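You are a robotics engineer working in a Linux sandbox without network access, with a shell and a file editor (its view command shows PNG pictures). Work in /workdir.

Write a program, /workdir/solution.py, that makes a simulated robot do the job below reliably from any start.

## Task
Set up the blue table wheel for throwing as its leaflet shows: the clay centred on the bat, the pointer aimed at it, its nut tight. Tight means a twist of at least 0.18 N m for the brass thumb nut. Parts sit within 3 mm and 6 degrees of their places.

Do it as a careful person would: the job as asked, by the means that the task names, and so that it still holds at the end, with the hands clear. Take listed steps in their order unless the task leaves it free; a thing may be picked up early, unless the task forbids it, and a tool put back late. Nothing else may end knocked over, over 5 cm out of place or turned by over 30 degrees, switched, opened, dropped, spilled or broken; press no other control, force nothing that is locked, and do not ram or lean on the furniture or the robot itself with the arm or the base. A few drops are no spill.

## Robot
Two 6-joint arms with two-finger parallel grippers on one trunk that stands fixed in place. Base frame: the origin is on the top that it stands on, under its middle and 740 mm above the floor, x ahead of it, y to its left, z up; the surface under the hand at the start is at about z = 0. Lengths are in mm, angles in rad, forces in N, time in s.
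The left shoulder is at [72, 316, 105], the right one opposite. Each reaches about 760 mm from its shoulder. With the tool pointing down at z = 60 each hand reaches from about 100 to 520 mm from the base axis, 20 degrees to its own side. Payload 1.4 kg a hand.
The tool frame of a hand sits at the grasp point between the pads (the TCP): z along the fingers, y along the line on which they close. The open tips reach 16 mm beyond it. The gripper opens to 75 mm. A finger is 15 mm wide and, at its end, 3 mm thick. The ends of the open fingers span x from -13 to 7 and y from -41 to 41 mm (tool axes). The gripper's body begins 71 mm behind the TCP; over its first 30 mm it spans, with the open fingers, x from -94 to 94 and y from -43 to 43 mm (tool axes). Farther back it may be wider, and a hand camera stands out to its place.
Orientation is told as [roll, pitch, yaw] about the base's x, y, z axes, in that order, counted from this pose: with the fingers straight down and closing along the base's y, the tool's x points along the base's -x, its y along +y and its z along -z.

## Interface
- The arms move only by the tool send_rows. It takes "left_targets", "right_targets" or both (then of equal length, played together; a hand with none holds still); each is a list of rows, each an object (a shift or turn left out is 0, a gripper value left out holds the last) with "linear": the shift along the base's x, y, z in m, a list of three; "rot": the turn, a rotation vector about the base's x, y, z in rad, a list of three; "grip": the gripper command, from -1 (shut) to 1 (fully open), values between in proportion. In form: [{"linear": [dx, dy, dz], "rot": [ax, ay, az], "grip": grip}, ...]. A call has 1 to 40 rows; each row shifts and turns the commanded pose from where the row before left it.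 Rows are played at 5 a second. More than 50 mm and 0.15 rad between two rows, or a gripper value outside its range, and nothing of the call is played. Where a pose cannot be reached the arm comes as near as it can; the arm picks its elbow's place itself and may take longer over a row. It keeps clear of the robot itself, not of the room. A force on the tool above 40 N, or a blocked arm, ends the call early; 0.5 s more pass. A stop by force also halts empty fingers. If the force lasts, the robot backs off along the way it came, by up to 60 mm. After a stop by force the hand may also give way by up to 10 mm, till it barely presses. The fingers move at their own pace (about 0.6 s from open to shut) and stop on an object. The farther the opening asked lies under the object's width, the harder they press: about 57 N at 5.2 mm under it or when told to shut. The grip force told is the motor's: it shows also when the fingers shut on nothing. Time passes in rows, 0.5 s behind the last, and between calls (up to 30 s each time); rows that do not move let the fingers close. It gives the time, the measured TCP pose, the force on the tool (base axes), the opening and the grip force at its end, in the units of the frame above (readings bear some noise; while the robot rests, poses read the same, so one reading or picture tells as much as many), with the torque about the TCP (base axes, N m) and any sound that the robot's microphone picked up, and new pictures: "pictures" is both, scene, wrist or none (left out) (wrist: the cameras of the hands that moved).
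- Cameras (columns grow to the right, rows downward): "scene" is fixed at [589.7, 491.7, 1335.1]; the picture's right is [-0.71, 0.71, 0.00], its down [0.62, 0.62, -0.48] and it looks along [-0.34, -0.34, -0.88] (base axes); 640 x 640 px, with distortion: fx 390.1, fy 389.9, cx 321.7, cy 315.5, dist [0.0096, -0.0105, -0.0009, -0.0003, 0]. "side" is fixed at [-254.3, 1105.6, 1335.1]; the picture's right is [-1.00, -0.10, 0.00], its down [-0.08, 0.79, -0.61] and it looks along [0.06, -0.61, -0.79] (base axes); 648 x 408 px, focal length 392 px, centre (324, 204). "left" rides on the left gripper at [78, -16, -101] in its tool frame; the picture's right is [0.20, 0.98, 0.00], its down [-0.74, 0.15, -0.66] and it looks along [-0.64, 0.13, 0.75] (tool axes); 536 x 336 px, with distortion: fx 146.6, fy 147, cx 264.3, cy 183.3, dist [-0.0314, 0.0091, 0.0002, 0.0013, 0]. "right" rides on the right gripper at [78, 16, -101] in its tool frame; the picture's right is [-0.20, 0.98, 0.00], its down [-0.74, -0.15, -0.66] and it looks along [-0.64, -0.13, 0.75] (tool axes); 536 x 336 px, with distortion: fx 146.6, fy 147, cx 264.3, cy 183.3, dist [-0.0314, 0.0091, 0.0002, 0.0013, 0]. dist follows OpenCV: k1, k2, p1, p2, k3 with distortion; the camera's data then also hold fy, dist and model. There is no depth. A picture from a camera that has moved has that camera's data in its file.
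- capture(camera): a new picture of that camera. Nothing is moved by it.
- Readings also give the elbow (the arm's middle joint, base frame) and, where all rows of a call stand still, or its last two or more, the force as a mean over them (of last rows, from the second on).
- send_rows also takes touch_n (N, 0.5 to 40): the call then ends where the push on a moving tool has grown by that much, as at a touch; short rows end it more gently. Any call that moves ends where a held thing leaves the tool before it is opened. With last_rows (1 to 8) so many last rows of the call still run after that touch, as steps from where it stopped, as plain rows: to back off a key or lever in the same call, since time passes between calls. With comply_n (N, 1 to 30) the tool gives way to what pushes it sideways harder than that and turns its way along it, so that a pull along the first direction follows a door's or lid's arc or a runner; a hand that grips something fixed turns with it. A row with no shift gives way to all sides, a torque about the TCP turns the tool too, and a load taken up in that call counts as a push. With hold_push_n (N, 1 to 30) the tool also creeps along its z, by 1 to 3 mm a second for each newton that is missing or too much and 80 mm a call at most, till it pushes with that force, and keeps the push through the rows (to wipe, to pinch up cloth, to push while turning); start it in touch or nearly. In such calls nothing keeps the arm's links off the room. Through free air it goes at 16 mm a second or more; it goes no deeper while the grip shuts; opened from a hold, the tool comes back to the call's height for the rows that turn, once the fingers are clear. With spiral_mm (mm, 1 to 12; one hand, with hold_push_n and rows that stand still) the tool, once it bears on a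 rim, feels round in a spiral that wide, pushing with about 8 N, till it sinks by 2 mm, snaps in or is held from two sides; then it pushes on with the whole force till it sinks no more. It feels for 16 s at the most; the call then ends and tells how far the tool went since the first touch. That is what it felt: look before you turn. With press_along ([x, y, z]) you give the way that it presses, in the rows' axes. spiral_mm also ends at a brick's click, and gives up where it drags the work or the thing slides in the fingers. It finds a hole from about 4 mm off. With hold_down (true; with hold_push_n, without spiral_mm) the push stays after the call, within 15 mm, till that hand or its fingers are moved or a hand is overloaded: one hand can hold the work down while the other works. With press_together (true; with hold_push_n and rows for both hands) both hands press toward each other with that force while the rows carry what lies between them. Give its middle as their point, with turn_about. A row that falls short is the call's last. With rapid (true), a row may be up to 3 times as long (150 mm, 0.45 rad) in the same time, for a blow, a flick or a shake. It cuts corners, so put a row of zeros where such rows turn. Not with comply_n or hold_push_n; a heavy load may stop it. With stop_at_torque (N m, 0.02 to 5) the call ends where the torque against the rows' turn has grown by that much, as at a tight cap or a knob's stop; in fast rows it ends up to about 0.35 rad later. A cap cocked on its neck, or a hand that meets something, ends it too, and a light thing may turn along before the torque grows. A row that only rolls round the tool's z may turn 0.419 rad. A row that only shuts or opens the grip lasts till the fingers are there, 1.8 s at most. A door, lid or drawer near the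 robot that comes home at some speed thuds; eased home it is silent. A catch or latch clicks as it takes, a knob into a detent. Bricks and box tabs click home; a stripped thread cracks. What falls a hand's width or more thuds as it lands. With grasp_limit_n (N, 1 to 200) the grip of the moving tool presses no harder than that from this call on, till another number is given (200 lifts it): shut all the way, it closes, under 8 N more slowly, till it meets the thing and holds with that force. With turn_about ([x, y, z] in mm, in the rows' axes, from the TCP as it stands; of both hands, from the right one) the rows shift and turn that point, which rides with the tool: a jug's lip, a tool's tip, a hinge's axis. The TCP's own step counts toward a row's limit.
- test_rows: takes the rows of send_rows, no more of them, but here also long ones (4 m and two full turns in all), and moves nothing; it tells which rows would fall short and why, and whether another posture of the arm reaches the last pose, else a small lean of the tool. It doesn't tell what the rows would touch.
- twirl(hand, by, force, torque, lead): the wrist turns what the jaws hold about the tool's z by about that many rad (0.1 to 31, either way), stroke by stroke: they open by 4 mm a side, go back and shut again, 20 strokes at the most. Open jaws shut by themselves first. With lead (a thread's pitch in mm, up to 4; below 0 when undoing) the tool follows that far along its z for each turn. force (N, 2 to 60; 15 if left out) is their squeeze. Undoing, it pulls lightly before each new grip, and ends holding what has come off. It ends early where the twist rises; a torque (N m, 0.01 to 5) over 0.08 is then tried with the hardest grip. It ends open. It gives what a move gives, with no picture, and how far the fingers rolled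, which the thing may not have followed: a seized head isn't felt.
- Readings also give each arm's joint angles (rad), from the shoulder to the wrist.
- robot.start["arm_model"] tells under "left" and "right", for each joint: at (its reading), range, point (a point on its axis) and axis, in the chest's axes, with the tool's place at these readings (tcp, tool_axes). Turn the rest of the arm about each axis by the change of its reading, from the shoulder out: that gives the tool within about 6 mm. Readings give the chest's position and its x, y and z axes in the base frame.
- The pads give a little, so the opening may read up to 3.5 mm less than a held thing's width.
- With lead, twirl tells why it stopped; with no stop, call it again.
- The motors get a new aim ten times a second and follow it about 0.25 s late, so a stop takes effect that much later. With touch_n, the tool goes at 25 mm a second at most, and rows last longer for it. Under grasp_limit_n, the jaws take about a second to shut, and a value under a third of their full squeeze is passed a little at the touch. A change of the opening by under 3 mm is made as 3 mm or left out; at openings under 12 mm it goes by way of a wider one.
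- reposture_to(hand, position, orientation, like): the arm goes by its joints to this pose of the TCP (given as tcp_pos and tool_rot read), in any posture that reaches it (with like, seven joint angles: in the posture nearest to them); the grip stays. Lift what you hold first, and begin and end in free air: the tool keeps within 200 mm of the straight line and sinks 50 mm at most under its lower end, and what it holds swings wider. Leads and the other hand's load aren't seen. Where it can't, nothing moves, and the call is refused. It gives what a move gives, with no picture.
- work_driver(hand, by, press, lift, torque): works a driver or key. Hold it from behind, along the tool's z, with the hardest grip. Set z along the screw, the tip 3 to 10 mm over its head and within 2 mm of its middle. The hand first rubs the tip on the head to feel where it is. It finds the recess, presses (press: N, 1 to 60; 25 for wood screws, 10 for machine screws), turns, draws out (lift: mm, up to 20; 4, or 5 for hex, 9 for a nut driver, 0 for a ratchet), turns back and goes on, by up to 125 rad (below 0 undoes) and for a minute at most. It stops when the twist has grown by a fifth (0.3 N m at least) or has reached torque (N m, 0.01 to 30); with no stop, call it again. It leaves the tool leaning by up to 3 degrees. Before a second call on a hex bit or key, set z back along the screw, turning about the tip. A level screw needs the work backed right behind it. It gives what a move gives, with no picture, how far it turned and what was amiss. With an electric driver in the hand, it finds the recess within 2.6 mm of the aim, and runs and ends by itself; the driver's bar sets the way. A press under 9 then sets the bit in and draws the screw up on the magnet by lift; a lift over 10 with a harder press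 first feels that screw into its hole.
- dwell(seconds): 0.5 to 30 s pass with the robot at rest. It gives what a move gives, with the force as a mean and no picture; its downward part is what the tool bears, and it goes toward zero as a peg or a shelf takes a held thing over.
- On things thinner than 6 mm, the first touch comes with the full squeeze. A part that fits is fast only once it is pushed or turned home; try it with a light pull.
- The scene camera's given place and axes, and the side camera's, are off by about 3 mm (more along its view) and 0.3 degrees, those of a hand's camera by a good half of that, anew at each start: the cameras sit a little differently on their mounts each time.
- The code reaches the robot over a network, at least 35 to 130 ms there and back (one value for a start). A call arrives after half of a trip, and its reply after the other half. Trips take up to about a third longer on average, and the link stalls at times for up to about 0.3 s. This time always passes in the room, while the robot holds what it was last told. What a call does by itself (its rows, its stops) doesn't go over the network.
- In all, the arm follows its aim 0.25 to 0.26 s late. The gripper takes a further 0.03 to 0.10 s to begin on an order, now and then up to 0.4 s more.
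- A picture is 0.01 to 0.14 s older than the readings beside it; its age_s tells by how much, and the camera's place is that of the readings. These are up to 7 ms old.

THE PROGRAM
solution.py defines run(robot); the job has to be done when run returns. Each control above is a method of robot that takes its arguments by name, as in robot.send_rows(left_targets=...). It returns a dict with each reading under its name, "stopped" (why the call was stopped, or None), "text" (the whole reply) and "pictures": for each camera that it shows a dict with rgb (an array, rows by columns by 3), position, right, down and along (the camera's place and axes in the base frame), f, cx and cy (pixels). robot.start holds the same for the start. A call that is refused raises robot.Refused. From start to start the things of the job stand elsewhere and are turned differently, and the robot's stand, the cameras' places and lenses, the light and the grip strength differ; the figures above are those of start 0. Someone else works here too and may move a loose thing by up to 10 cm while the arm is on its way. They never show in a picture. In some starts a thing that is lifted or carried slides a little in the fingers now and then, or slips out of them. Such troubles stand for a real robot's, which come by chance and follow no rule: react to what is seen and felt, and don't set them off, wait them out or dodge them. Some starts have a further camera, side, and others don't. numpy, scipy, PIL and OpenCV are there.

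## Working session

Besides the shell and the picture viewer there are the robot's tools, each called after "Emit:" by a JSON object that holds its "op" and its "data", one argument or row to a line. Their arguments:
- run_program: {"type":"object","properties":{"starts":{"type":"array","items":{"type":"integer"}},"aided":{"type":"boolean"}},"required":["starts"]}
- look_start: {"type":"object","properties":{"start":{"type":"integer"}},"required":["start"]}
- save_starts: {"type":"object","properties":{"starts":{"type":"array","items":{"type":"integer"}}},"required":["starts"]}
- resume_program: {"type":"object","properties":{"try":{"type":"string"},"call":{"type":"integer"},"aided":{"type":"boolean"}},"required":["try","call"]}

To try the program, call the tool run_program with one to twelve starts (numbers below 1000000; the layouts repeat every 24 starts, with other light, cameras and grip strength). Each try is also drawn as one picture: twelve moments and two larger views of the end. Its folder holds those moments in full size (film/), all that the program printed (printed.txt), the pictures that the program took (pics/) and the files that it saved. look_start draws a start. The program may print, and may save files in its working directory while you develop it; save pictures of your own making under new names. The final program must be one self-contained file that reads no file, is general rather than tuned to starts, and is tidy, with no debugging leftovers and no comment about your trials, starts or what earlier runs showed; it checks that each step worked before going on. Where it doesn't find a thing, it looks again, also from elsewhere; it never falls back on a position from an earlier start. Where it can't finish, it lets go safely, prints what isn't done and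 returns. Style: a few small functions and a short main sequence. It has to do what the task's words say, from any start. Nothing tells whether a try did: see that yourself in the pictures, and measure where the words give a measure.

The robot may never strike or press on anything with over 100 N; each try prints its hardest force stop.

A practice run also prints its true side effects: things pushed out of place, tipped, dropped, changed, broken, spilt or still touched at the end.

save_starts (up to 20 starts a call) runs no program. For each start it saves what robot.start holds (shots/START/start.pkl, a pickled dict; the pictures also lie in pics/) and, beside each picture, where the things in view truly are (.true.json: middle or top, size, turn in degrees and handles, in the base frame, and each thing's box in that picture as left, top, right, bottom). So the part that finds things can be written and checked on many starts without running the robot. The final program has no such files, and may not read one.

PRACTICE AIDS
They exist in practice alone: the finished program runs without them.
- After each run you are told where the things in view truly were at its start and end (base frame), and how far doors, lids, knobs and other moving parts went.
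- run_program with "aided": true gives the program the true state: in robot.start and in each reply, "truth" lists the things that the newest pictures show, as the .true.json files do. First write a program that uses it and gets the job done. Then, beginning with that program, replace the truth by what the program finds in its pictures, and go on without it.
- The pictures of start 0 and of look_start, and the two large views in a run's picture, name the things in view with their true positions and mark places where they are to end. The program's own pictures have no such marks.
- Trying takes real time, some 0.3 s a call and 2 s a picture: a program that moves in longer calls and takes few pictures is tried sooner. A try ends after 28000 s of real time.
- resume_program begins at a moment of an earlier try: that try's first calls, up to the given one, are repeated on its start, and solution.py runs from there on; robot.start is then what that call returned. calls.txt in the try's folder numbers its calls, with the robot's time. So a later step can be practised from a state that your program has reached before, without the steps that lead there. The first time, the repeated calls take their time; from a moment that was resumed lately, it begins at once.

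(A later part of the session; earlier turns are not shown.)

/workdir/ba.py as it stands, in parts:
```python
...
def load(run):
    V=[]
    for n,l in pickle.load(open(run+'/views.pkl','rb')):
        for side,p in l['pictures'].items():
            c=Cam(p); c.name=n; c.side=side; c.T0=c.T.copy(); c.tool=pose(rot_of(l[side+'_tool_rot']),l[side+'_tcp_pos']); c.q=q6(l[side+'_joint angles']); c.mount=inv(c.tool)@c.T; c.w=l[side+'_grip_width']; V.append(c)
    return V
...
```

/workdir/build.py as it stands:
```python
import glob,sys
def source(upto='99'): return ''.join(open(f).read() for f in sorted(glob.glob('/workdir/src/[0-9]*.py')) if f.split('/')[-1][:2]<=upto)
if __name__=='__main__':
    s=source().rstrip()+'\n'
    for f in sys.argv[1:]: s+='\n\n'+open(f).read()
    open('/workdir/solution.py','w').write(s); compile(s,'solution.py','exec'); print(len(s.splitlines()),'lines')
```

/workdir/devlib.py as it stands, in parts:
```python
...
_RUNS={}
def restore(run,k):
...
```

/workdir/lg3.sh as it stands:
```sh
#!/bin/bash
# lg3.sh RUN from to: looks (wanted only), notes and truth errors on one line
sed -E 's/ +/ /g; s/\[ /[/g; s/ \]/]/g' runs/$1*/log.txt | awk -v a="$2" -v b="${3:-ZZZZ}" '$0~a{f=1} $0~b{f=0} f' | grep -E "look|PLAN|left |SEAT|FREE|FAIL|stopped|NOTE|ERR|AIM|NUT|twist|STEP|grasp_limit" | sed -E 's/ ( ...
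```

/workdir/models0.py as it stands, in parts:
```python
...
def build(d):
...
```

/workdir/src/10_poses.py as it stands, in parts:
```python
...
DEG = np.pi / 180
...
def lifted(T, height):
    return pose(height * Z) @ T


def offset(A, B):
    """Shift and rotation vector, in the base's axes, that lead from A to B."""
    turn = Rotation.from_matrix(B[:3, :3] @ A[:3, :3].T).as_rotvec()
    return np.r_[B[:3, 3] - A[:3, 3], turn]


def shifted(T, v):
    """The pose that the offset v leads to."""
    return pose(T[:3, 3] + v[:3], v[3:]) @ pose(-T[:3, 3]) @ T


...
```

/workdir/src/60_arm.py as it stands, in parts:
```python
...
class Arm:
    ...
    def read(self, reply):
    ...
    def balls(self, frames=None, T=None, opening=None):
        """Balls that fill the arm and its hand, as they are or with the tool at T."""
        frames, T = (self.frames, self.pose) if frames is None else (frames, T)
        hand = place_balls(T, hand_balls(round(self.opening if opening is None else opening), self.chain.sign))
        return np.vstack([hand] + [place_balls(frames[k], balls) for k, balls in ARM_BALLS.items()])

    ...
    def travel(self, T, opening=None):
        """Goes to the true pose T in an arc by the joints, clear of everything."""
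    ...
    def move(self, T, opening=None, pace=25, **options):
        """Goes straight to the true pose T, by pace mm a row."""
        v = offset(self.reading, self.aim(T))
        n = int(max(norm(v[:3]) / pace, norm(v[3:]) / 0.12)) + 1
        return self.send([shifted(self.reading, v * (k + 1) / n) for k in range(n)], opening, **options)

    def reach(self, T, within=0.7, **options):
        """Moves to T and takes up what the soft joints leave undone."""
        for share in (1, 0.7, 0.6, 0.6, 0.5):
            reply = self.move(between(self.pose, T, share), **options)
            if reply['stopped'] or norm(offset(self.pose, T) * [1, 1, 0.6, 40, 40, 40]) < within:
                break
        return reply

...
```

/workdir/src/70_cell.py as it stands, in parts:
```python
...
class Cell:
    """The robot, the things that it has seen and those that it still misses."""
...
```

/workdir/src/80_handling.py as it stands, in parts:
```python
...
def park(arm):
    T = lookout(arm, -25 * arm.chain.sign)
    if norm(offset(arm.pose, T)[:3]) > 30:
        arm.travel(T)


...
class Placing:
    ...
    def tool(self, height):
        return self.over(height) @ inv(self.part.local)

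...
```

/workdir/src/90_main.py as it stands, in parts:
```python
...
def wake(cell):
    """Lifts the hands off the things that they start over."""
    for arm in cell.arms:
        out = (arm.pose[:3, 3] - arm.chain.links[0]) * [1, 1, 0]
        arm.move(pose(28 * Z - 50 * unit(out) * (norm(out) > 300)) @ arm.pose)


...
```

```bash
cd /workdir && for s in 53 54 57; do echo == $s; ./lg3.sh 025_start$s "STEP tight" | grep -v grasp_limit | awk '/NUT [0-9]/{printf " %s",$2; next}{printf "\n%s",$0}' | grep -v '^$' | awk '/NUT:/{n++; if(n%5!=1) next} {print}' | cut -c1-150; done
```

```text
== 53
STEP tightening the nut
 look435 l NUT:0.74([-0.7 0.6 0.4]0.1) POST:0.81 | ERR nut [1. -1.6 1.8 1.6 2.] post [1. -2. 1.2 1.3 2.]
 look467 l NUT:0.70 POST:0.77 | ERR nut [0.7 -0.7 2.2 1.1 0.] post [1.1 -1.1 1.4 0.7 0.] 130.6
 look499 l NUT:0.67 POST:0.71 | ERR nut [0.4 -0.6 1.8 1.4 0.] post [1. -1. 1.5 0.6 0.] 129.1
 look537 l NUT:0.77 POST:0.76 | ERR nut [0.5 -0.8 1.1 3. 0.] post [0.9 -0.5 1.5 0.7 0.] 126.5
 look567 l NUT:0.80 POST:0.75 | ERR nut [1.3 -0.1 0.9 4.2 0.] post [1.3 -0.7 1.7 0.7 0.] 125.1
592 l {'stop_at_torque': 0.2} w 23.9 54.7 @ 4 (left hand): the torque grew by the amount asked; the commanded pose is now the measured one ['head pan,
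 twist 0.19
 twist 0.23
 twist 0.07
 twist 0.1
 twist 0.23
 twist 0.35
STEP aiming the pointer
 look613 l POIN:0.83([0. -0. -0.1]3.1) POST:0.93([-0.3 -0.1 0.]3.0) WHEE:0.90 | ERR pointer [1.1 -0.4 1. 2.4 0.] post [0.7 -1.2 1.9 0.3 0.]
 AIM [5.64 3.32 0.03 -1.03 -2.13 -8.62]
 look620 l WHEE:0.92 | ERR
 look624 l POIN:0.83([0.2 -0. 0.1]2.1) POST:0.80([0. -0. 0.]7.8) WHEE:0.82 | ERR pointer [0.5 -1.1 0.7 4. 0.] post [0.6 -1.2 1.9 0.3 0.]
 AIM [1.27 -0.35 -0.32 0.13 -3.97 -1.1]
== 54
STEP tightening the nut
 look414 l NUT:0.70([2. -0.2 -0.2]0.3) POST:0.84 | ERR nut [2.9 -1.2 1.4 1.7 2.] post [0.8 -2. 1. 1.8 2.]
 look445 l NUT:0.70 POST:0.76 | ERR nut [1.9 -1. 2. 0.7 0.] post [1.1 -1.6 1.2 0.3 0.] 130.8
 look477 l NUT:0.66 POST:0.70 | ERR nut [1.1 -1.2 1.7 0.8 0.] post [1. -1.6 1.1 0.2 0.] 129.5
 look507 l NUT:0.66 POST:0.73 | ERR nut [1.2 -1. 1.7 1.3 0.] post [1.2 -1.3 1.2 0.2 0.] 127.5
 look537 l NUT:0.87 POST:0.74 | ERR nut [2.5 -0.3 0.7 3.3 0.] post [1.7 -1.1 1.2 1. 0.] 125.4
554 l {'stop_at_torque': 0.2} w 25.7 58.1 @ 18 (left hand): the torque grew by the amount asked; the commanded pose is now the measured one ['head pan
 twist 0.26
 twist 0.26
 twist 0.35
STEP aiming the pointer
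 look572 l POIN:0.74([-0.3 0. -0.3]1.7) POST:0.91([-0.1 0.1 -0.1]1.2) WHEE:0.86 | ERR pointer [2.3 -2. -0.5 4.3 1.] post [1.8 -2.3 1.2 0.4 1.]
 AIM [3.1 0.66 -1.48 -0.94 -4.2 -3.13]
 look579 l WHEE:0.93 | ERR
 look585 l POIN:0.87([-0.1 -0. -0.1]1.4) POST:0.90([0. 0. -0.]1.7) WHEE:0.93 | ERR pointer [1.5 -1.6 -0. 4.4 1.] post [0.7 -2.3 1.2 0.2 1.]
 AIM [1.32 -0.84 -1.04 0.3 -4.33 -0.59]
 look589 l WHEE:0.87 | ERR
 look597 l POIN:0.82 POST:0.87 WHEE:0.95 | ERR pointer [1.9 -2. 0.6 5. 1.] post [1.5 -1.8 1.1 0.6 1.]
 AIM [0.81 -0.25 -1.45 0.41 -4.98 -0.16]
== 57
STEP tightening the nut
 look362 l NUT:0.88 POST:0.95 | ERR nut [1.1 -2.7 1. 1.4 1.] post [0.7 -2.6 1.1 0.7 1.]
 look390 l NUT:0.77 POST:0.90 | ERR nut [0.6 -0.8 1. 0.9 0.] post [0.7 -1.3 1.4 0.8 0.] 129.5
 look424 l NUT:0.79 POST:0.94([-0. 0. -0.]2.2) | ERR nut [0.8 -1.2 0.5 0.9 1.] post [0.3 -1.8 1.3 0.9 1.] 128.1
 look460 l NUT:0.76 POST:0.96 | ERR nut [0.9 -0.5 1. 0.8 0.] post [0.8 -1. 1.3 1. 0.] 126.6
 look493 l NUT:0.76 POST:0.91([-0. 0.1 0.]1.5) | ERR nut [0.9 -0.8 0.7 0.6 0.] post [0.8 -1.2 1.5 1. 0.] 125.2
514 l {'stop_at_torque': 0.2} w 25.7 54.1 @ 3 (left hand): the torque grew by the amount asked; the commanded pose is now the measured one ['stopped i
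 twist 0.22
 twist 0.3
 twist 0.34
STEP aiming the pointer
 look530 l POIN:0.82([-0.2 -0. -0.2]3.0) POST:0.98([0.1 0.2 -0.1]5.5) WHEE:0.92 | ERR pointer [2. -2. -0.8 3.3 1.] post [0.8 -2.6 1.5 0.4 1.]
 AIM [3.7 0.62 -1.79 -1.05 -3.15 -4.26]
 look536 l WHEE:0.84 | ERR
 look543 l POIN:0.88([-0.1 0. -0.2]2.2) POST:0.88([0.1 0. 0.]2.9) WHEE:0.93 | ERR pointer [2. -2.5 0.3 3.1 0.] post [1. -2.7 1.6 0.5 0.]
 AIM [1.66 -1.59 -0.68 1.08 -2.92 -0.33]
 look548 l WHEE:0.87 | ERR
 look553 l POIN:0.84([0.1 0. 0.2]1.5) POST:0.90([0. 0. 0.]1.4) WHEE:0.92 | ERR pointer [1.3 -2.3 0.4 4.1 0.] post [1.1 -2.6 1.6 0.5 0.]
 AIM [2.06 -1.39 -0.56 1.6 -3.76 -0.63]
 look558 l WHEE:0.88 | ERR
 look566 l POIN:0.90([0.1 -0. -0.1]1.2) POST:0.91 WHEE:0.93 | ERR pointer [1.6 -1.5 -0.5 4.5 0.] post [1.4 -1.7 1.5 0.7 0.]
 AIM [2.43 -1.67 -1.55 0.82 -4.45 -0.38]
 look572 l WHEE:0.88 | ERR
FAILED the pointer does not aim at the clay
```

```bash
cd /workdir && cat > g3.py <<'E'
import pickle,sys
for run in sys.argv[1:]:
    REC,_=pickle.load(open(f'runs/{run}/rec.pkl','rb')); out=[]; last=None
    for k,(c,o,r) in enumerate(REC):
        t={x['name']:x for x in r.get('truth') or []}
        if 'brass thumb nut' in t and 'gauge post' in t and t['brass thumb nut']['centre'][2]>190 and 'gauge pointer' in t:
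            n,p,q=t['brass thumb nut'],t['gauge post'],t['gauge pointer']; s=f"{n['centre'][0]-482:.0f},{(n['centre'][1]-28+50)%100-50:.0f}/{p['tilt']}/{p['yaw']+45:.0f}/{q['yaw']+45:.0f}"
            out.append(f'{k}:{s}' if s!=last else '"'); last=s
    print(run,' '.join(out))
E
python g3.py 025_start53 025_start54 025_start57; grep -h "head pan" runs/025_start5[34]/log.txt | cut -c200-900 | head -3
```

```text
025_start53 392:0,2/2/0/0 " 394:-4,2/2/0/0 395:-2,4/2/0/0 " 397:-2,3/2/0/0 " 399:-1,4/2/0/0 400:-1,3/2/0/0 " " 403:3,4/2/0/0 " " " 407:-1,3/2/0/0 " " 410:-1,2/2/0/0 411:-2,2/2/0/0 " " " 415:1,4/3/0/0 416:-1,2/2/0/0 417:-1,3/2/0/0 " 419:-3,1/2/0/0 420:-2,2/2/0/0 " 422:-3,2/2/0/0 423:-4,1/2/0/0 424:-3,2/2/0/0 425:-4,2/2/0/0 426:-3,3/2/0/0 " 428:-2,3/2/1/1 429:-2,2/2/1/1 430:-3,2/2/1/1 " " " " " " " " " " " " " " 445:-2,1/1/3/3 446:-1,2/1/-3/-3 447:-1,1/1/-3/-3 " " " 451:-1,0/0/-3/-3 452:0,0/0/-5/-5 " " " " " " " " " " 463:1,-2/1/-3/-3 464:-1,-1/1/-4/-4 465:0,0/0/-4/-4 " " " " " 471:0,1/0/-5/-5 472:0,0/0/-4/-4 " " " " 477:0,0/0/-5/-5 " " " " " " 484:1,1/0/-5/-5 485:0,0/0/-4/-4 " " " " 490:0,-1/0/-5/-5 491:0,0/0/-5/-5 " " " 495:0,-1/1/-4/-4 496:-1,0/0/-5/-5 497:0,0/0/-4/-4 " " " 501:1,-1/1/-3/-2 502:-1,-1/1/-4/-4 503:0,0/0/-4/-4 " " " 507:0,1/0/-4/-4 508:0,0/0/-5/-5 " " " " " " " " " " " " " " " 524:1,0/0/-5/-5 525:0,0/0/-4/-4 " " " " " " " 533:0,-1/1/-4/-4 534:-1,-2/1/-3/-3 535:0,1/0/-3/-3 " " " 539:0,0/0/-3/-3 540:-1,0/0/-5/-5 541:0,0/0/-4/-4 " " " 545:0,1/0/-4/-4 546:0,0/0/-5/-5 " " " " " 552:0,1/0/-5/-5 553:0,0/0/-4/-4 " " " " 558:1,-1/1/-4/-4 559:-1,1/1/-3/-3 " " " 563:-1,2/1/-2/-3 564:1,1/1/-4/-8 565:0,0/0/-4/-6 " " " " 570:0,0/0/-5/-8 " " " " " " " " 579:0,0/0/-4/-7 580:1,0/1/-4/-8 581:0,0/0/-4/-7 " " " 585:0,1/0/-4/-7 586:0,0/0/-6/-9 587:0,0/0/-5/-8 " " "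 591:0,0/0/-4/-8 592:0,0/0/-5/-8 " " " " 597:0,1/0/-4/-8 598:0,0/0/-6/-10 " 600:0,0/0/-7/-10 601:0,0/0/-6/-10 602:0,0/0/-6/-9 " " " 606:0,0/0/-7/-10 " 608:0,0/0/-7/-11 609:0,0/0/-7/-10 610:0,0/0/-4/-8 " " " " " " " " 619:0,1/0/3/-1 " 621:0,1/0/3/0 622:0,0/0/3/0 " " "
025_start54 372:0,-1/2/0/0 " 374:-6,3/2/0/0 375:-5,4/2/0/0 " 377:-1,1/2/0/0 " " 380:-2,1/2/0/0 381:-2,2/2/0/0 " 383:-1,4/2/0/0 " 385:-2,2/2/0/0 " 387:-5,2/2/0/0 " 389:-6,2/2/0/0 " 391:-5,2/2/0/0 " " 394:-2,5/3/0/0 " 396:-2,4/3/0/0 " 398:-4,2/3/0/0 " 400:-5,2/3/0/0 401:-5,1/3/0/0 402:-4,2/3/0/0 " " 405:-2,4/2/0/0 406:-3,3/2/0/0 407:-1,6/3/0/0 " 409:-3,3/2/0/0 " " " " " " " " " " " " " " 424:1,4/2/-2/-1 425:-2,2/1/-1/-1 " " " " 430:0,2/1/-4/-4 431:-1,1/0/-4/-4 " " " 435:0,1/0/-3/-3 436:1,0/0/-5/-5 437:0,0/0/-5/-5 " " " " " " " " " 447:0,1/0/-4/-4 448:-1,1/0/-4/-4 449:0,0/0/-4/-4 " " " " 454:-1,0/0/-5/-5 455:0,0/0/-5/-5 " " " " " " 462:1,0/0/-4/-4 463:0,0/0/-4/-4 " " " " 468:0,0/0/-5/-5 " " " " " " " " " " 479:0,-1/0/-4/-4 480:0,-1/0/-5/-5 481:0,0/0/-4/-4 " " " " 486:-1,0/0/-5/-5 487:0,0/0/-5/-5 " " " 491:0,0/0/-4/-4 492:0,0/0/-5/-5 " " " " 497:0,-1/0/-4/-4 498:-1,-1/1/-4/-4 499:0,0/0/-4/-4 " " " " 504:0,0/0/-5/-5 " " " " 509:0,0/0/-1/-1 510:0,0/0/-5/-5 " " " " " 516:0,-1/1/-4/-4 517:0,1/0/-4/-4 " " " 521:0,0/0/-4/-4 522:0,0/0/-5/-5 " " " " 527:0,0/0/-4/-4 528:0,-1/0/-5/-5 529:0,0/0/-4/-5 " " " 533:0,1/0/-4/-4 534:0,0/0/-5/-5 535:0,0/0/-4/-5 " " " 539:0,0/0/-1/-1 540:0,0/0/-5/-6 " " " " " 546:-1,2/1/-4/-5 547:-1,1/1/-3/-4 " " " " " 553:-1,1/0/-3/-4 554:1,1/1/-5/-6 555:0,0/0/-4/-5 " " " " " " 562:0,1/0/-4/-5 563:-1,1/0/-7/-7 564:-1,1/0/-6/-7 565:0,1/0/-7/-8 " " " 569:-1,1/1/-2/-3 " " " " " " " " 578:-1,2/1/1/0 " 580:0,1/0/1/0 " 582:-1,1/1/1/0 " " " " " " " " " " " " 595:-2,2/1/1/0 " " "
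025_start57 337:-1,0/2/0/0 " 339:-1,1/2/0/0 340:0,0/2/0/0 " " " 344:5,-2/2/0/0 " 346:4,-2/2/0/0 " 348:-2,1/2/0/0 " 350:-3,2/2/0/0 351:-1,4/2/0/0 352:1,3/2/0/0 353:-1,3/2/0/0 " " 356:-2,2/1/-1/-1 " 358:-3,2/1/-1/-1 " " " " " " " 366:-3,2/2/0/0 367:1,4/2/-2/-2 368:-2,2/1/-1/-1 " " " 372:-1,1/1/-1/-1 373:0,0/0/-5/-5 " " " " " 379:-1,-1/1/-4/-4 380:0,0/0/-4/-4 " " " " " " 387:1,-1/0/-4/-4 388:0,0/0/-4/-4 " " " " " " " 396:-1,0/0/1/1 397:0,0/0/-5/-5 " " " " " 403:1,-1/0/-5/-5 404:0,1/0/-4/-4 " " " 408:0,0/0/-4/-4 409:0,-1/0/-5/-5 410:0,0/0/-4/-4 " " " " 415:0,0/0/-5/-5 " " " " 420:1,-1/0/-4/-4 421:0,-2/1/-3/-3 422:-1,1/1/-3/-3 " " " " " " 429:0,0/0/-3/-3 430:-1,0/0/-5/-5 431:0,0/0/-4/-4 " " " 435:0,1/0/-4/-4 436:0,2/1/-4/-4 437:-1,1/0/-3/-3 " " " " " " 444:-1,1/1/-3/-3 445:1,1/1/-4/-4 446:0,0/0/-4/-4 " " " 450:1,-1/0/-4/-4 451:0,-1/1/-4/-4 452:0,0/0/-4/-4 " " " 456:0,1/0/-4/-4 457:0,0/0/-5/-5 " " " " " " " " " " " " " " " " " 475:1,-1/0/-4/-4 476:0,-1/0/-5/-5 477:0,0/0/-5/-5 " " " " " " " " " " " " 490:0,0/0/-5/-6 491:0,0/0/-5/-5 " " " 495:0,0/0/-5/-6 496:0,-1/0/-5/-6 497:0,0/0/-4/-5 " " " 501:0,0/0/-4/-4 502:0,-1/0/-5/-5 503:0,0/0/-4/-5 " " " " 508:0,0/0/-6/-7 509:0,0/0/-5/-6 " " " " 514:1,1/0/-4/-5 515:0,0/0/-4/-5 " " " " " 521:0,0/0/-7/-7 522:0,0/0/-6/-7 523:0,0/0/-7/-8 " 525:0,1/0/-7/-8 " 527:-1,1/1/-3/-4 " " " " " " " 535:0,0/0/1/0 " " 538:0,1/0/1/0 " " " " " " " " 547:0,1/0/0/0 548:0,1/0/1/0 " " " " " " " " " " " 560:-1,1/0/1/0 " " 563:0,1/0/1/0 " " " " " " " 571:1,1/0/0/-1 " " 574:-1,1/0/0/-1 "
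```

```bash
cd /workdir && ./lg3.sh 025_start51 "STEP first pin" | cut -c1-150; tail -5 runs/025_start51/log.txt | cut -c1-400
```

```text
STEP first pin
PLAN pin left 0.75 False [-1.4 5.2 18.8 88.3 115. -32.1]
 look97 l PIN:0.56 | ERR pin [-0.6 -0.2 -0.1 0.1 0.]
 look99 l PIN:0.63 | ERR pin [-0.5 -0.2 -0. 0.1 0.]
 look102 l PIN:0.58 | ERR pin [-0.6 -0.4 -0.1 0.1 0.]
 look104 l PIN:0.70 | ERR pin [-0.6 -0.5 -0.1 0.1 0.]
105 l {'grasp_limit_n': 200} w 10.4 51.5 ['head pan, tilt: [0.22, 0.929]']
 look108 l PIN*:0.82 | ERR pin [-0.8 -0.8 0.2 0.9 1.]
 look110 l PIN*:0.66 HEAD:0.85([-0. -0.7 -0.9]0.1) | ERR pin [0.4 0.9 -0.2 1.1 2.] head [0.4 -0.6 -0.2 0.2 0.]
 look113 l PIN*:0.63 HEAD:0.86 | ERR pin [-0.1 -0. -0.2 0.4 0.] head [0.3 -0.8 -0.4 0.2 0.]
 look118 l PIN*:0.70 HEAD:0.80 | ERR pin [-0.1 0. 0.5 0.4 1.] head [0.3 -0.7 -0.4 0.2 0.]
119 l {'touch_n': 5} w 10.4 51.0 @ 10 (left hand): TOUCH
 look120 l PIN*:0.00 HEAD:0.81!12 | ERR pin [0.6 0.4 -0. 0.2 1.] head [0.2 -0.6 -1.3 0.6 3.]
 left [1.27 0.79 -1.27]
 SEAT [1.27 0.79 -1.27 0.63 -0.05 0.21]
 look123 l PIN:0.62 HEAD:0.83 | ERR pin [0.6 0.4 -0.5 0.6 0.] head [0.1 -0.6 -0.3 0.5 0.]
 FREE [0.37 -0.17 0.21 0.01 0.19 -0.01]
STEP second pin
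PLAN pin right 0.83 False [-3.6 0. 19.4 0. 150. 0.]
 look126 r PIN:0.81 | ERR pin [-1.6 -1. -0.1 0.1 0.]
 look128 r PIN:0.77 | ERR pin [-1.6 -0.9 -0.1 0.1 0.]
 look131 r PIN:0.72 | ERR pin [-1.7 -0.9 -0.1 0.1 0.]
 look133 r PIN:0.76 | ERR pin [-1.7 -0.9 -0. 0.2 0.]
134 r {'grasp_limit_n': 200} w 10.4 50.9 ['head pan, tilt: [0.22, 0.929]']
 look137 r PIN*:0.70 | ERR pin [-1.5 -0.4 0.2 0.6 0.]
 look139 r PIN*:0.64 HEAD:0.81 | ERR pin [-0.7 -0.9 1.3 0.4 1.] head [0.1 -0.3 -0. 0.4 0.]
 look142 r PIN*:0.61 HEAD:0.82 | ERR pin [-0.4 -0.6 1.2 0.5 1.] head [0.2 -0.2 0. 0.4 0.]
 look148 r PIN*:0.48 HEAD:0.82 | ERR pin [-0.9 -0.8 0.7 0.2 1.] head [0.2 -0.2 0.1 0.3 0.]
149 r {'touch_n': 5} w 10.4 51.4 @ 9 (right hand): TOUCH
 look150 r PIN*:0.71 HEAD:0.80 | ERR pin [-1.1 -0.3 0.7 0.6 1.] head [0.2 -0.2 0.1 0.3 0.]
 left [-0.44 -0.08 1.39]
 SEAT [-0.44 -0.08 1.39 -0.33 -0.07 -0.17]
 look153 r PIN:0.65 HEAD:0.78 | ERR pin [0. -0.3 0.1 0.3 0.] head [0.2 -0.2 0.1 0.3 0.]
 FREE [-0.34 -0.08 -0.2 -0.03 -0.03 0.01]
STEP bat
PLAN bat right 0.85 False [-69.5 -4.5 18.9 -110.4 110.4 29.6]
 look155 r BAT:0.76 | ERR bat [-1. -1.2 -0.4 0.1 0.]
 look157 r BAT:0.74 | ERR bat [-1. -1.2 -0.4 0.1 0.]
 look160 r BAT:0.73 | ERR bat [-1. -1.2 -0.4 0.1 0.]
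 look163 r BAT:0.73 | ERR bat [-1. -1.2 -0.4 0.1 0.]
164 r {'grasp_limit_n': 200} w 17.2 50.9 ['head pan, tilt: [0.22, 0.929]']
 look167 r BAT*:0.78 | ERR bat [-1.1 -0.1 1. 1.1 1.]
 look169 r BAT*:0.79 HEAD:0.79 | ERR bat [-0.2 -0.1 0.3 0.1 0.] head [0.2 -0.2 0.1 0.3 0.]
 look172 r BAT*:0.79 HEAD:0.70 | ERR bat [-0.3 -0.8 0.4 0.2 0.] head [0.2 -0.2 0.2 0.3 0.]
 look177 r BAT*:0.80 HEAD:0.82 | ERR bat [-0. -0.7 0.6 0.2 0.] head [0.2 -0.2 0.1 0.3 0.]
178 r {'touch_n': 5} w 17.0 51.2 @ 9 (right hand): TOUCH
 look179 r BAT*:0.81 HEAD:0.70 | ERR bat [0.5 -0.6 0.9 0.3 0.] head [0.2 -0.2 0.1 0.3 0.]
 left [-0.81 -0.47 1.23]
 SEAT [-0.81 -0.47 1.23 0.11 0.04 -0.2]
 look182 r BAT:0.77([-1. -0.1 0.2]0.6) HEAD:0.64 | ERR bat [0.2 -0.2 -0.1 0.2 0.] head [0.2 -0.2 0.2 0.3 0.]
 FREE [-1.03 -0.09 0.21 0.31 -0.33 -0.34]
STEP clay
PLAN ball left 0.88 False [0. 4.4 28.4 110.4 110.4 -29.6]
184 l  w 75.0 0.2 @ 39 (left hand): the arm was blocked (arm near the other arm); the commanded pose is now the measured one ['head pan, tilt: [0.22, 
FAILED the left arm was stopped on its way: @ 39 (left hand): the arm was blocked (arm near the other arm); the commanded pose is now the measured one

   route 1.0 0.0
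183 t285.6 r n29  at [ 323.2 -422.9  264.8] want [   0.  -544.3   94.9] lag [ 1.7 -0.3 -0.6] F [0.2 0.3 0.8] M [-0.02, -0.02, 0.0] w 32.0 0.0  ['head pan, tilt: [0.22, 0.929]']
   route 1.0 0.0
184 t294.1 l n39  at [ 198.5 -237.8   82.3] want [-160.6 -677.1 -175.1] lag [6.8 3.  3. ] F [-0.8  2.2 -1.2] M [0.01, 0.03, 0.03] w 75.0 0.2 stopped in row 39 (left hand): the arm was blocked (arm near the other arm); the commanded pose is now the measured one ['head pan, tilt: [0.22, 0.929]', 'stops so far: 1', 'stopped in row 39 (left hand): the arm was blocked (arm near the other arm); the comm
FAILED the left arm was stopped on its way: stopped in row 39 (left hand): the arm was blocked (arm near the other arm); the commanded pose is now the measured one
```

```bash
cd /workdir && cat > x8.py <<'E'
def go(robot):
    cell=Cell(robot); wake(cell); rng=np.random.default_rng(1); L,R=cell.arms
    park(L); park(R)
    for arm,p,h,t in ((R,(465,123,190),45,50),(R,(372,174,175),55,35),(L,(468,42,215),-45,35),(L,(380,80,170),-30,30)):
        park(arm.other); G=tool(p,h*DEG,t*DEG); arm.travel(lifted(G,16)); res={}
        def err(): return offset(G,arm.pose)
        def tip():
            e=err(); return e[:3]+np.cross(e[3:],[0,0,-50])
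        def stepdown(hs,pace,share):
            for z in hs:
                e=offset(arm.pose,lifted(G,z)); e[[0,1,3,4,5]]*=share; e[2]=min(e[2],-1)
                arm.move(shifted(arm.pose,e),pace=pace)
        def A():
            arm.reach(lifted(G,9),1.4,pace=5); arm.reach(lifted(G,3),.67,pace=5); arm.move(G,pace=2)
        S={'A':A,'B':lambda:stepdown((11,7,4,2,0),2,1),'C':lambda:stepdown((11,7,4,2,0),2,.6),'D':lambda:stepdown((11,7,4,2,0),.7,.8),'E':lambda:stepdown((10,5,0),1,1)}
        for rep in range(5):
            for n,f in S.items():
                arm.move(shifted(lifted(G,40),np.r_[rng.normal(size=3)*10,0,0,0])); arm.move(shifted(lifted(G,16),np.r_[rng.normal(size=3)*2,0,0,0])); f(); res.setdefault(n,[]).append(tip())
        for n,v in res.items(): v=np.array(v); print(arm.side[0],p[0],n,'mean',v.mean(0).round(1),'rms xy',np.sqrt((v[:,:2]**2).sum(1).mean()).round(2),'sd z',v[:,2].std().round(1))
E
python build.py devhook.py x8.py
cat > g4.py <<'E'
import build,sys,glob; exec(build.source('85')); exec(open('devlib.py').read())
c,arm,view,wanted=restore('025_start51',182); REC,_=_RUNS['025_start51']
for a in c.arms: a.read(REC[184][2])
L,R=c.arms; B=L.balls(); d=norm(B[:,:2]-[60,-300],axis=1)-B[:,3]; print(B[d.argmin()],d.min()); O=R.balls(); g=cdist(B[:,:3],O[:,:3])-B[:,3:]-O[:,3]; i,j=np.unravel_index(g.argmin(),g.shape); print(g.min(),B[i],O[j]); print(REC[184][2]['text'][-600:])
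E
python g4.py
```

```text
1522 lines
[ 147.98 -269.75  185.46   15.  ] 78.03453044758297
64.99848434032609 [ 194.3  -244.81  290.33   40.  ] [ 220.23 -355.83  330.88   16.  ]
1]
right_tool_rot: [-0.039, -0.349, -0.454]
right_contact_force: [0.4, 0.4, -0.5]
right_wrist_torque: [-0.02, -0.01, -0.02]
right_grip_width: 32.0
right_finger_force: 0.1
right_joint angles: [-0.438, 0.047, 0.0, 1.222, 1.524, 1.614, 0.016]
right_elbow: [89.9, -314.0, 369.1]
left joints allow a turn about the tool's z of: [0.0, -2.269]
chest position: [0.3, 0.1, 105.1]
chest axes: [[1.0, 0.0, 0.0], [0.0, 1.0, 0.0], [0.0, 0.0, 1.0]]
head pan, tilt: [0.22, 0.929]
stops so far: 1
stopped in row 39 (left hand): the arm was blocked (arm near the other arm); the commanded pose is now the measured one
```

Emit:
{"op": "run_program", "data": {
  "starts": [52],
  "aided": true
}}

```text
start 52: the program ran to its end; ended at 218 s after 182 calls; force stops 0; side effects: none; picture: runs/026_start52/film.png
truly, at the start (base frame, mm): splash pan half middle [327.0, 449.0, 20.0], turned 1.0 degrees; splash pan half middle [378.0, 606.0, 20.0], turned 0.0 degrees; aluminium head middle [236.0, -6.0, 10.0], turned -87.0 degrees; small red bat middle [489.0, -3.0, 33.0], turned -90.0 degrees; stiff clay ball middle [165.0, -147.0, 22.0], turned -82.0 degrees; bat pin middle [339.0, -138.0, 29.0], turned -100.0 degrees; bat pin middle [384.0, -146.0, 29.0], turned -100.0 degrees; gauge post middle [433.0, -154.0, 72.0], turned -100.0 degrees; gauge pointer middle [544.0, 421.0, 8.0], turned -76.0 degrees; brass thumb nut middle [645.0, -67.0, 7.0], turned -91.0 degrees; table wheel middle [380.0, 230.0, 56.0], turned -90.0 degrees; banded barrel middle [360.0, -360.0, 37.0], turned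 -90.0 degrees; blue bar die middle [416.0, -270.0, 5.0], turned -90.0 degrees; red strap die middle [338.0, -270.0, 5.0], turned -90.0 degrees; clay slug middle [475.0, -355.0, 24.0], turned -90.0 degrees; white piston middle [495.0, -270.0, 19.0], turned -90.0 degrees
truly, at the end (base frame, mm): splash pan half middle [327.0, 449.0, 20.0], turned 1.0 degrees; splash pan half middle [378.0, 606.0, 20.0], turned 0.0 degrees; aluminium head middle [236.0, -6.0, 10.0], turned -87.0 degrees; small red bat middle [489.0, -3.0, 33.0], turned -90.0 degrees; stiff clay ball middle [165.0, -147.0, 22.0], turned -82.0 degrees; gauge post middle [433.0, -154.0, 72.0], turned -100.0 degrees; gauge pointer middle [544.0, 421.0, 8.0], turned -76.0 degrees; brass thumb nut middle [645.0, -67.0, 7.0], turned -91.0 degrees; table wheel middle [380.0, 230.0, 56.0], turned -90.0 degrees; bat rest middle [489.0, -3.0, 14.0], turned -90.0 degrees; leaflet middle [687.0, 230.0, 133.0], turned -90.0 degrees; pin rack middle [389.0, -146.0, 15.0], turned -100.0 degrees; white piston middle [495.0, -270.0, 19.0], turned -90.0 degrees; blue bar die middle [416.0, -270.0, 5.0], turned -90.0 degrees; red strap die middle [338.0, -270.0, 5.0], turned -90.0 degrees
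r 465 A mean [ 0.3 -0.   0.4] rms xy 1.3 sd z 2.0
r 465 B mean [ 0.1 -0.8 -1.3] rms xy 1.2 sd z 1.1
r 465 C mean [-0.  -0.3 -0.8] rms xy 0.88 sd z 2.2
r 465 D mean [0.8 0.2 0.9] rms xy 1.29 sd z 2.6
r 465 E mean [0.6 0.1 0.2] rms xy 1.09 sd z 1.2
FAILED the right arm cannot reach its goal
```

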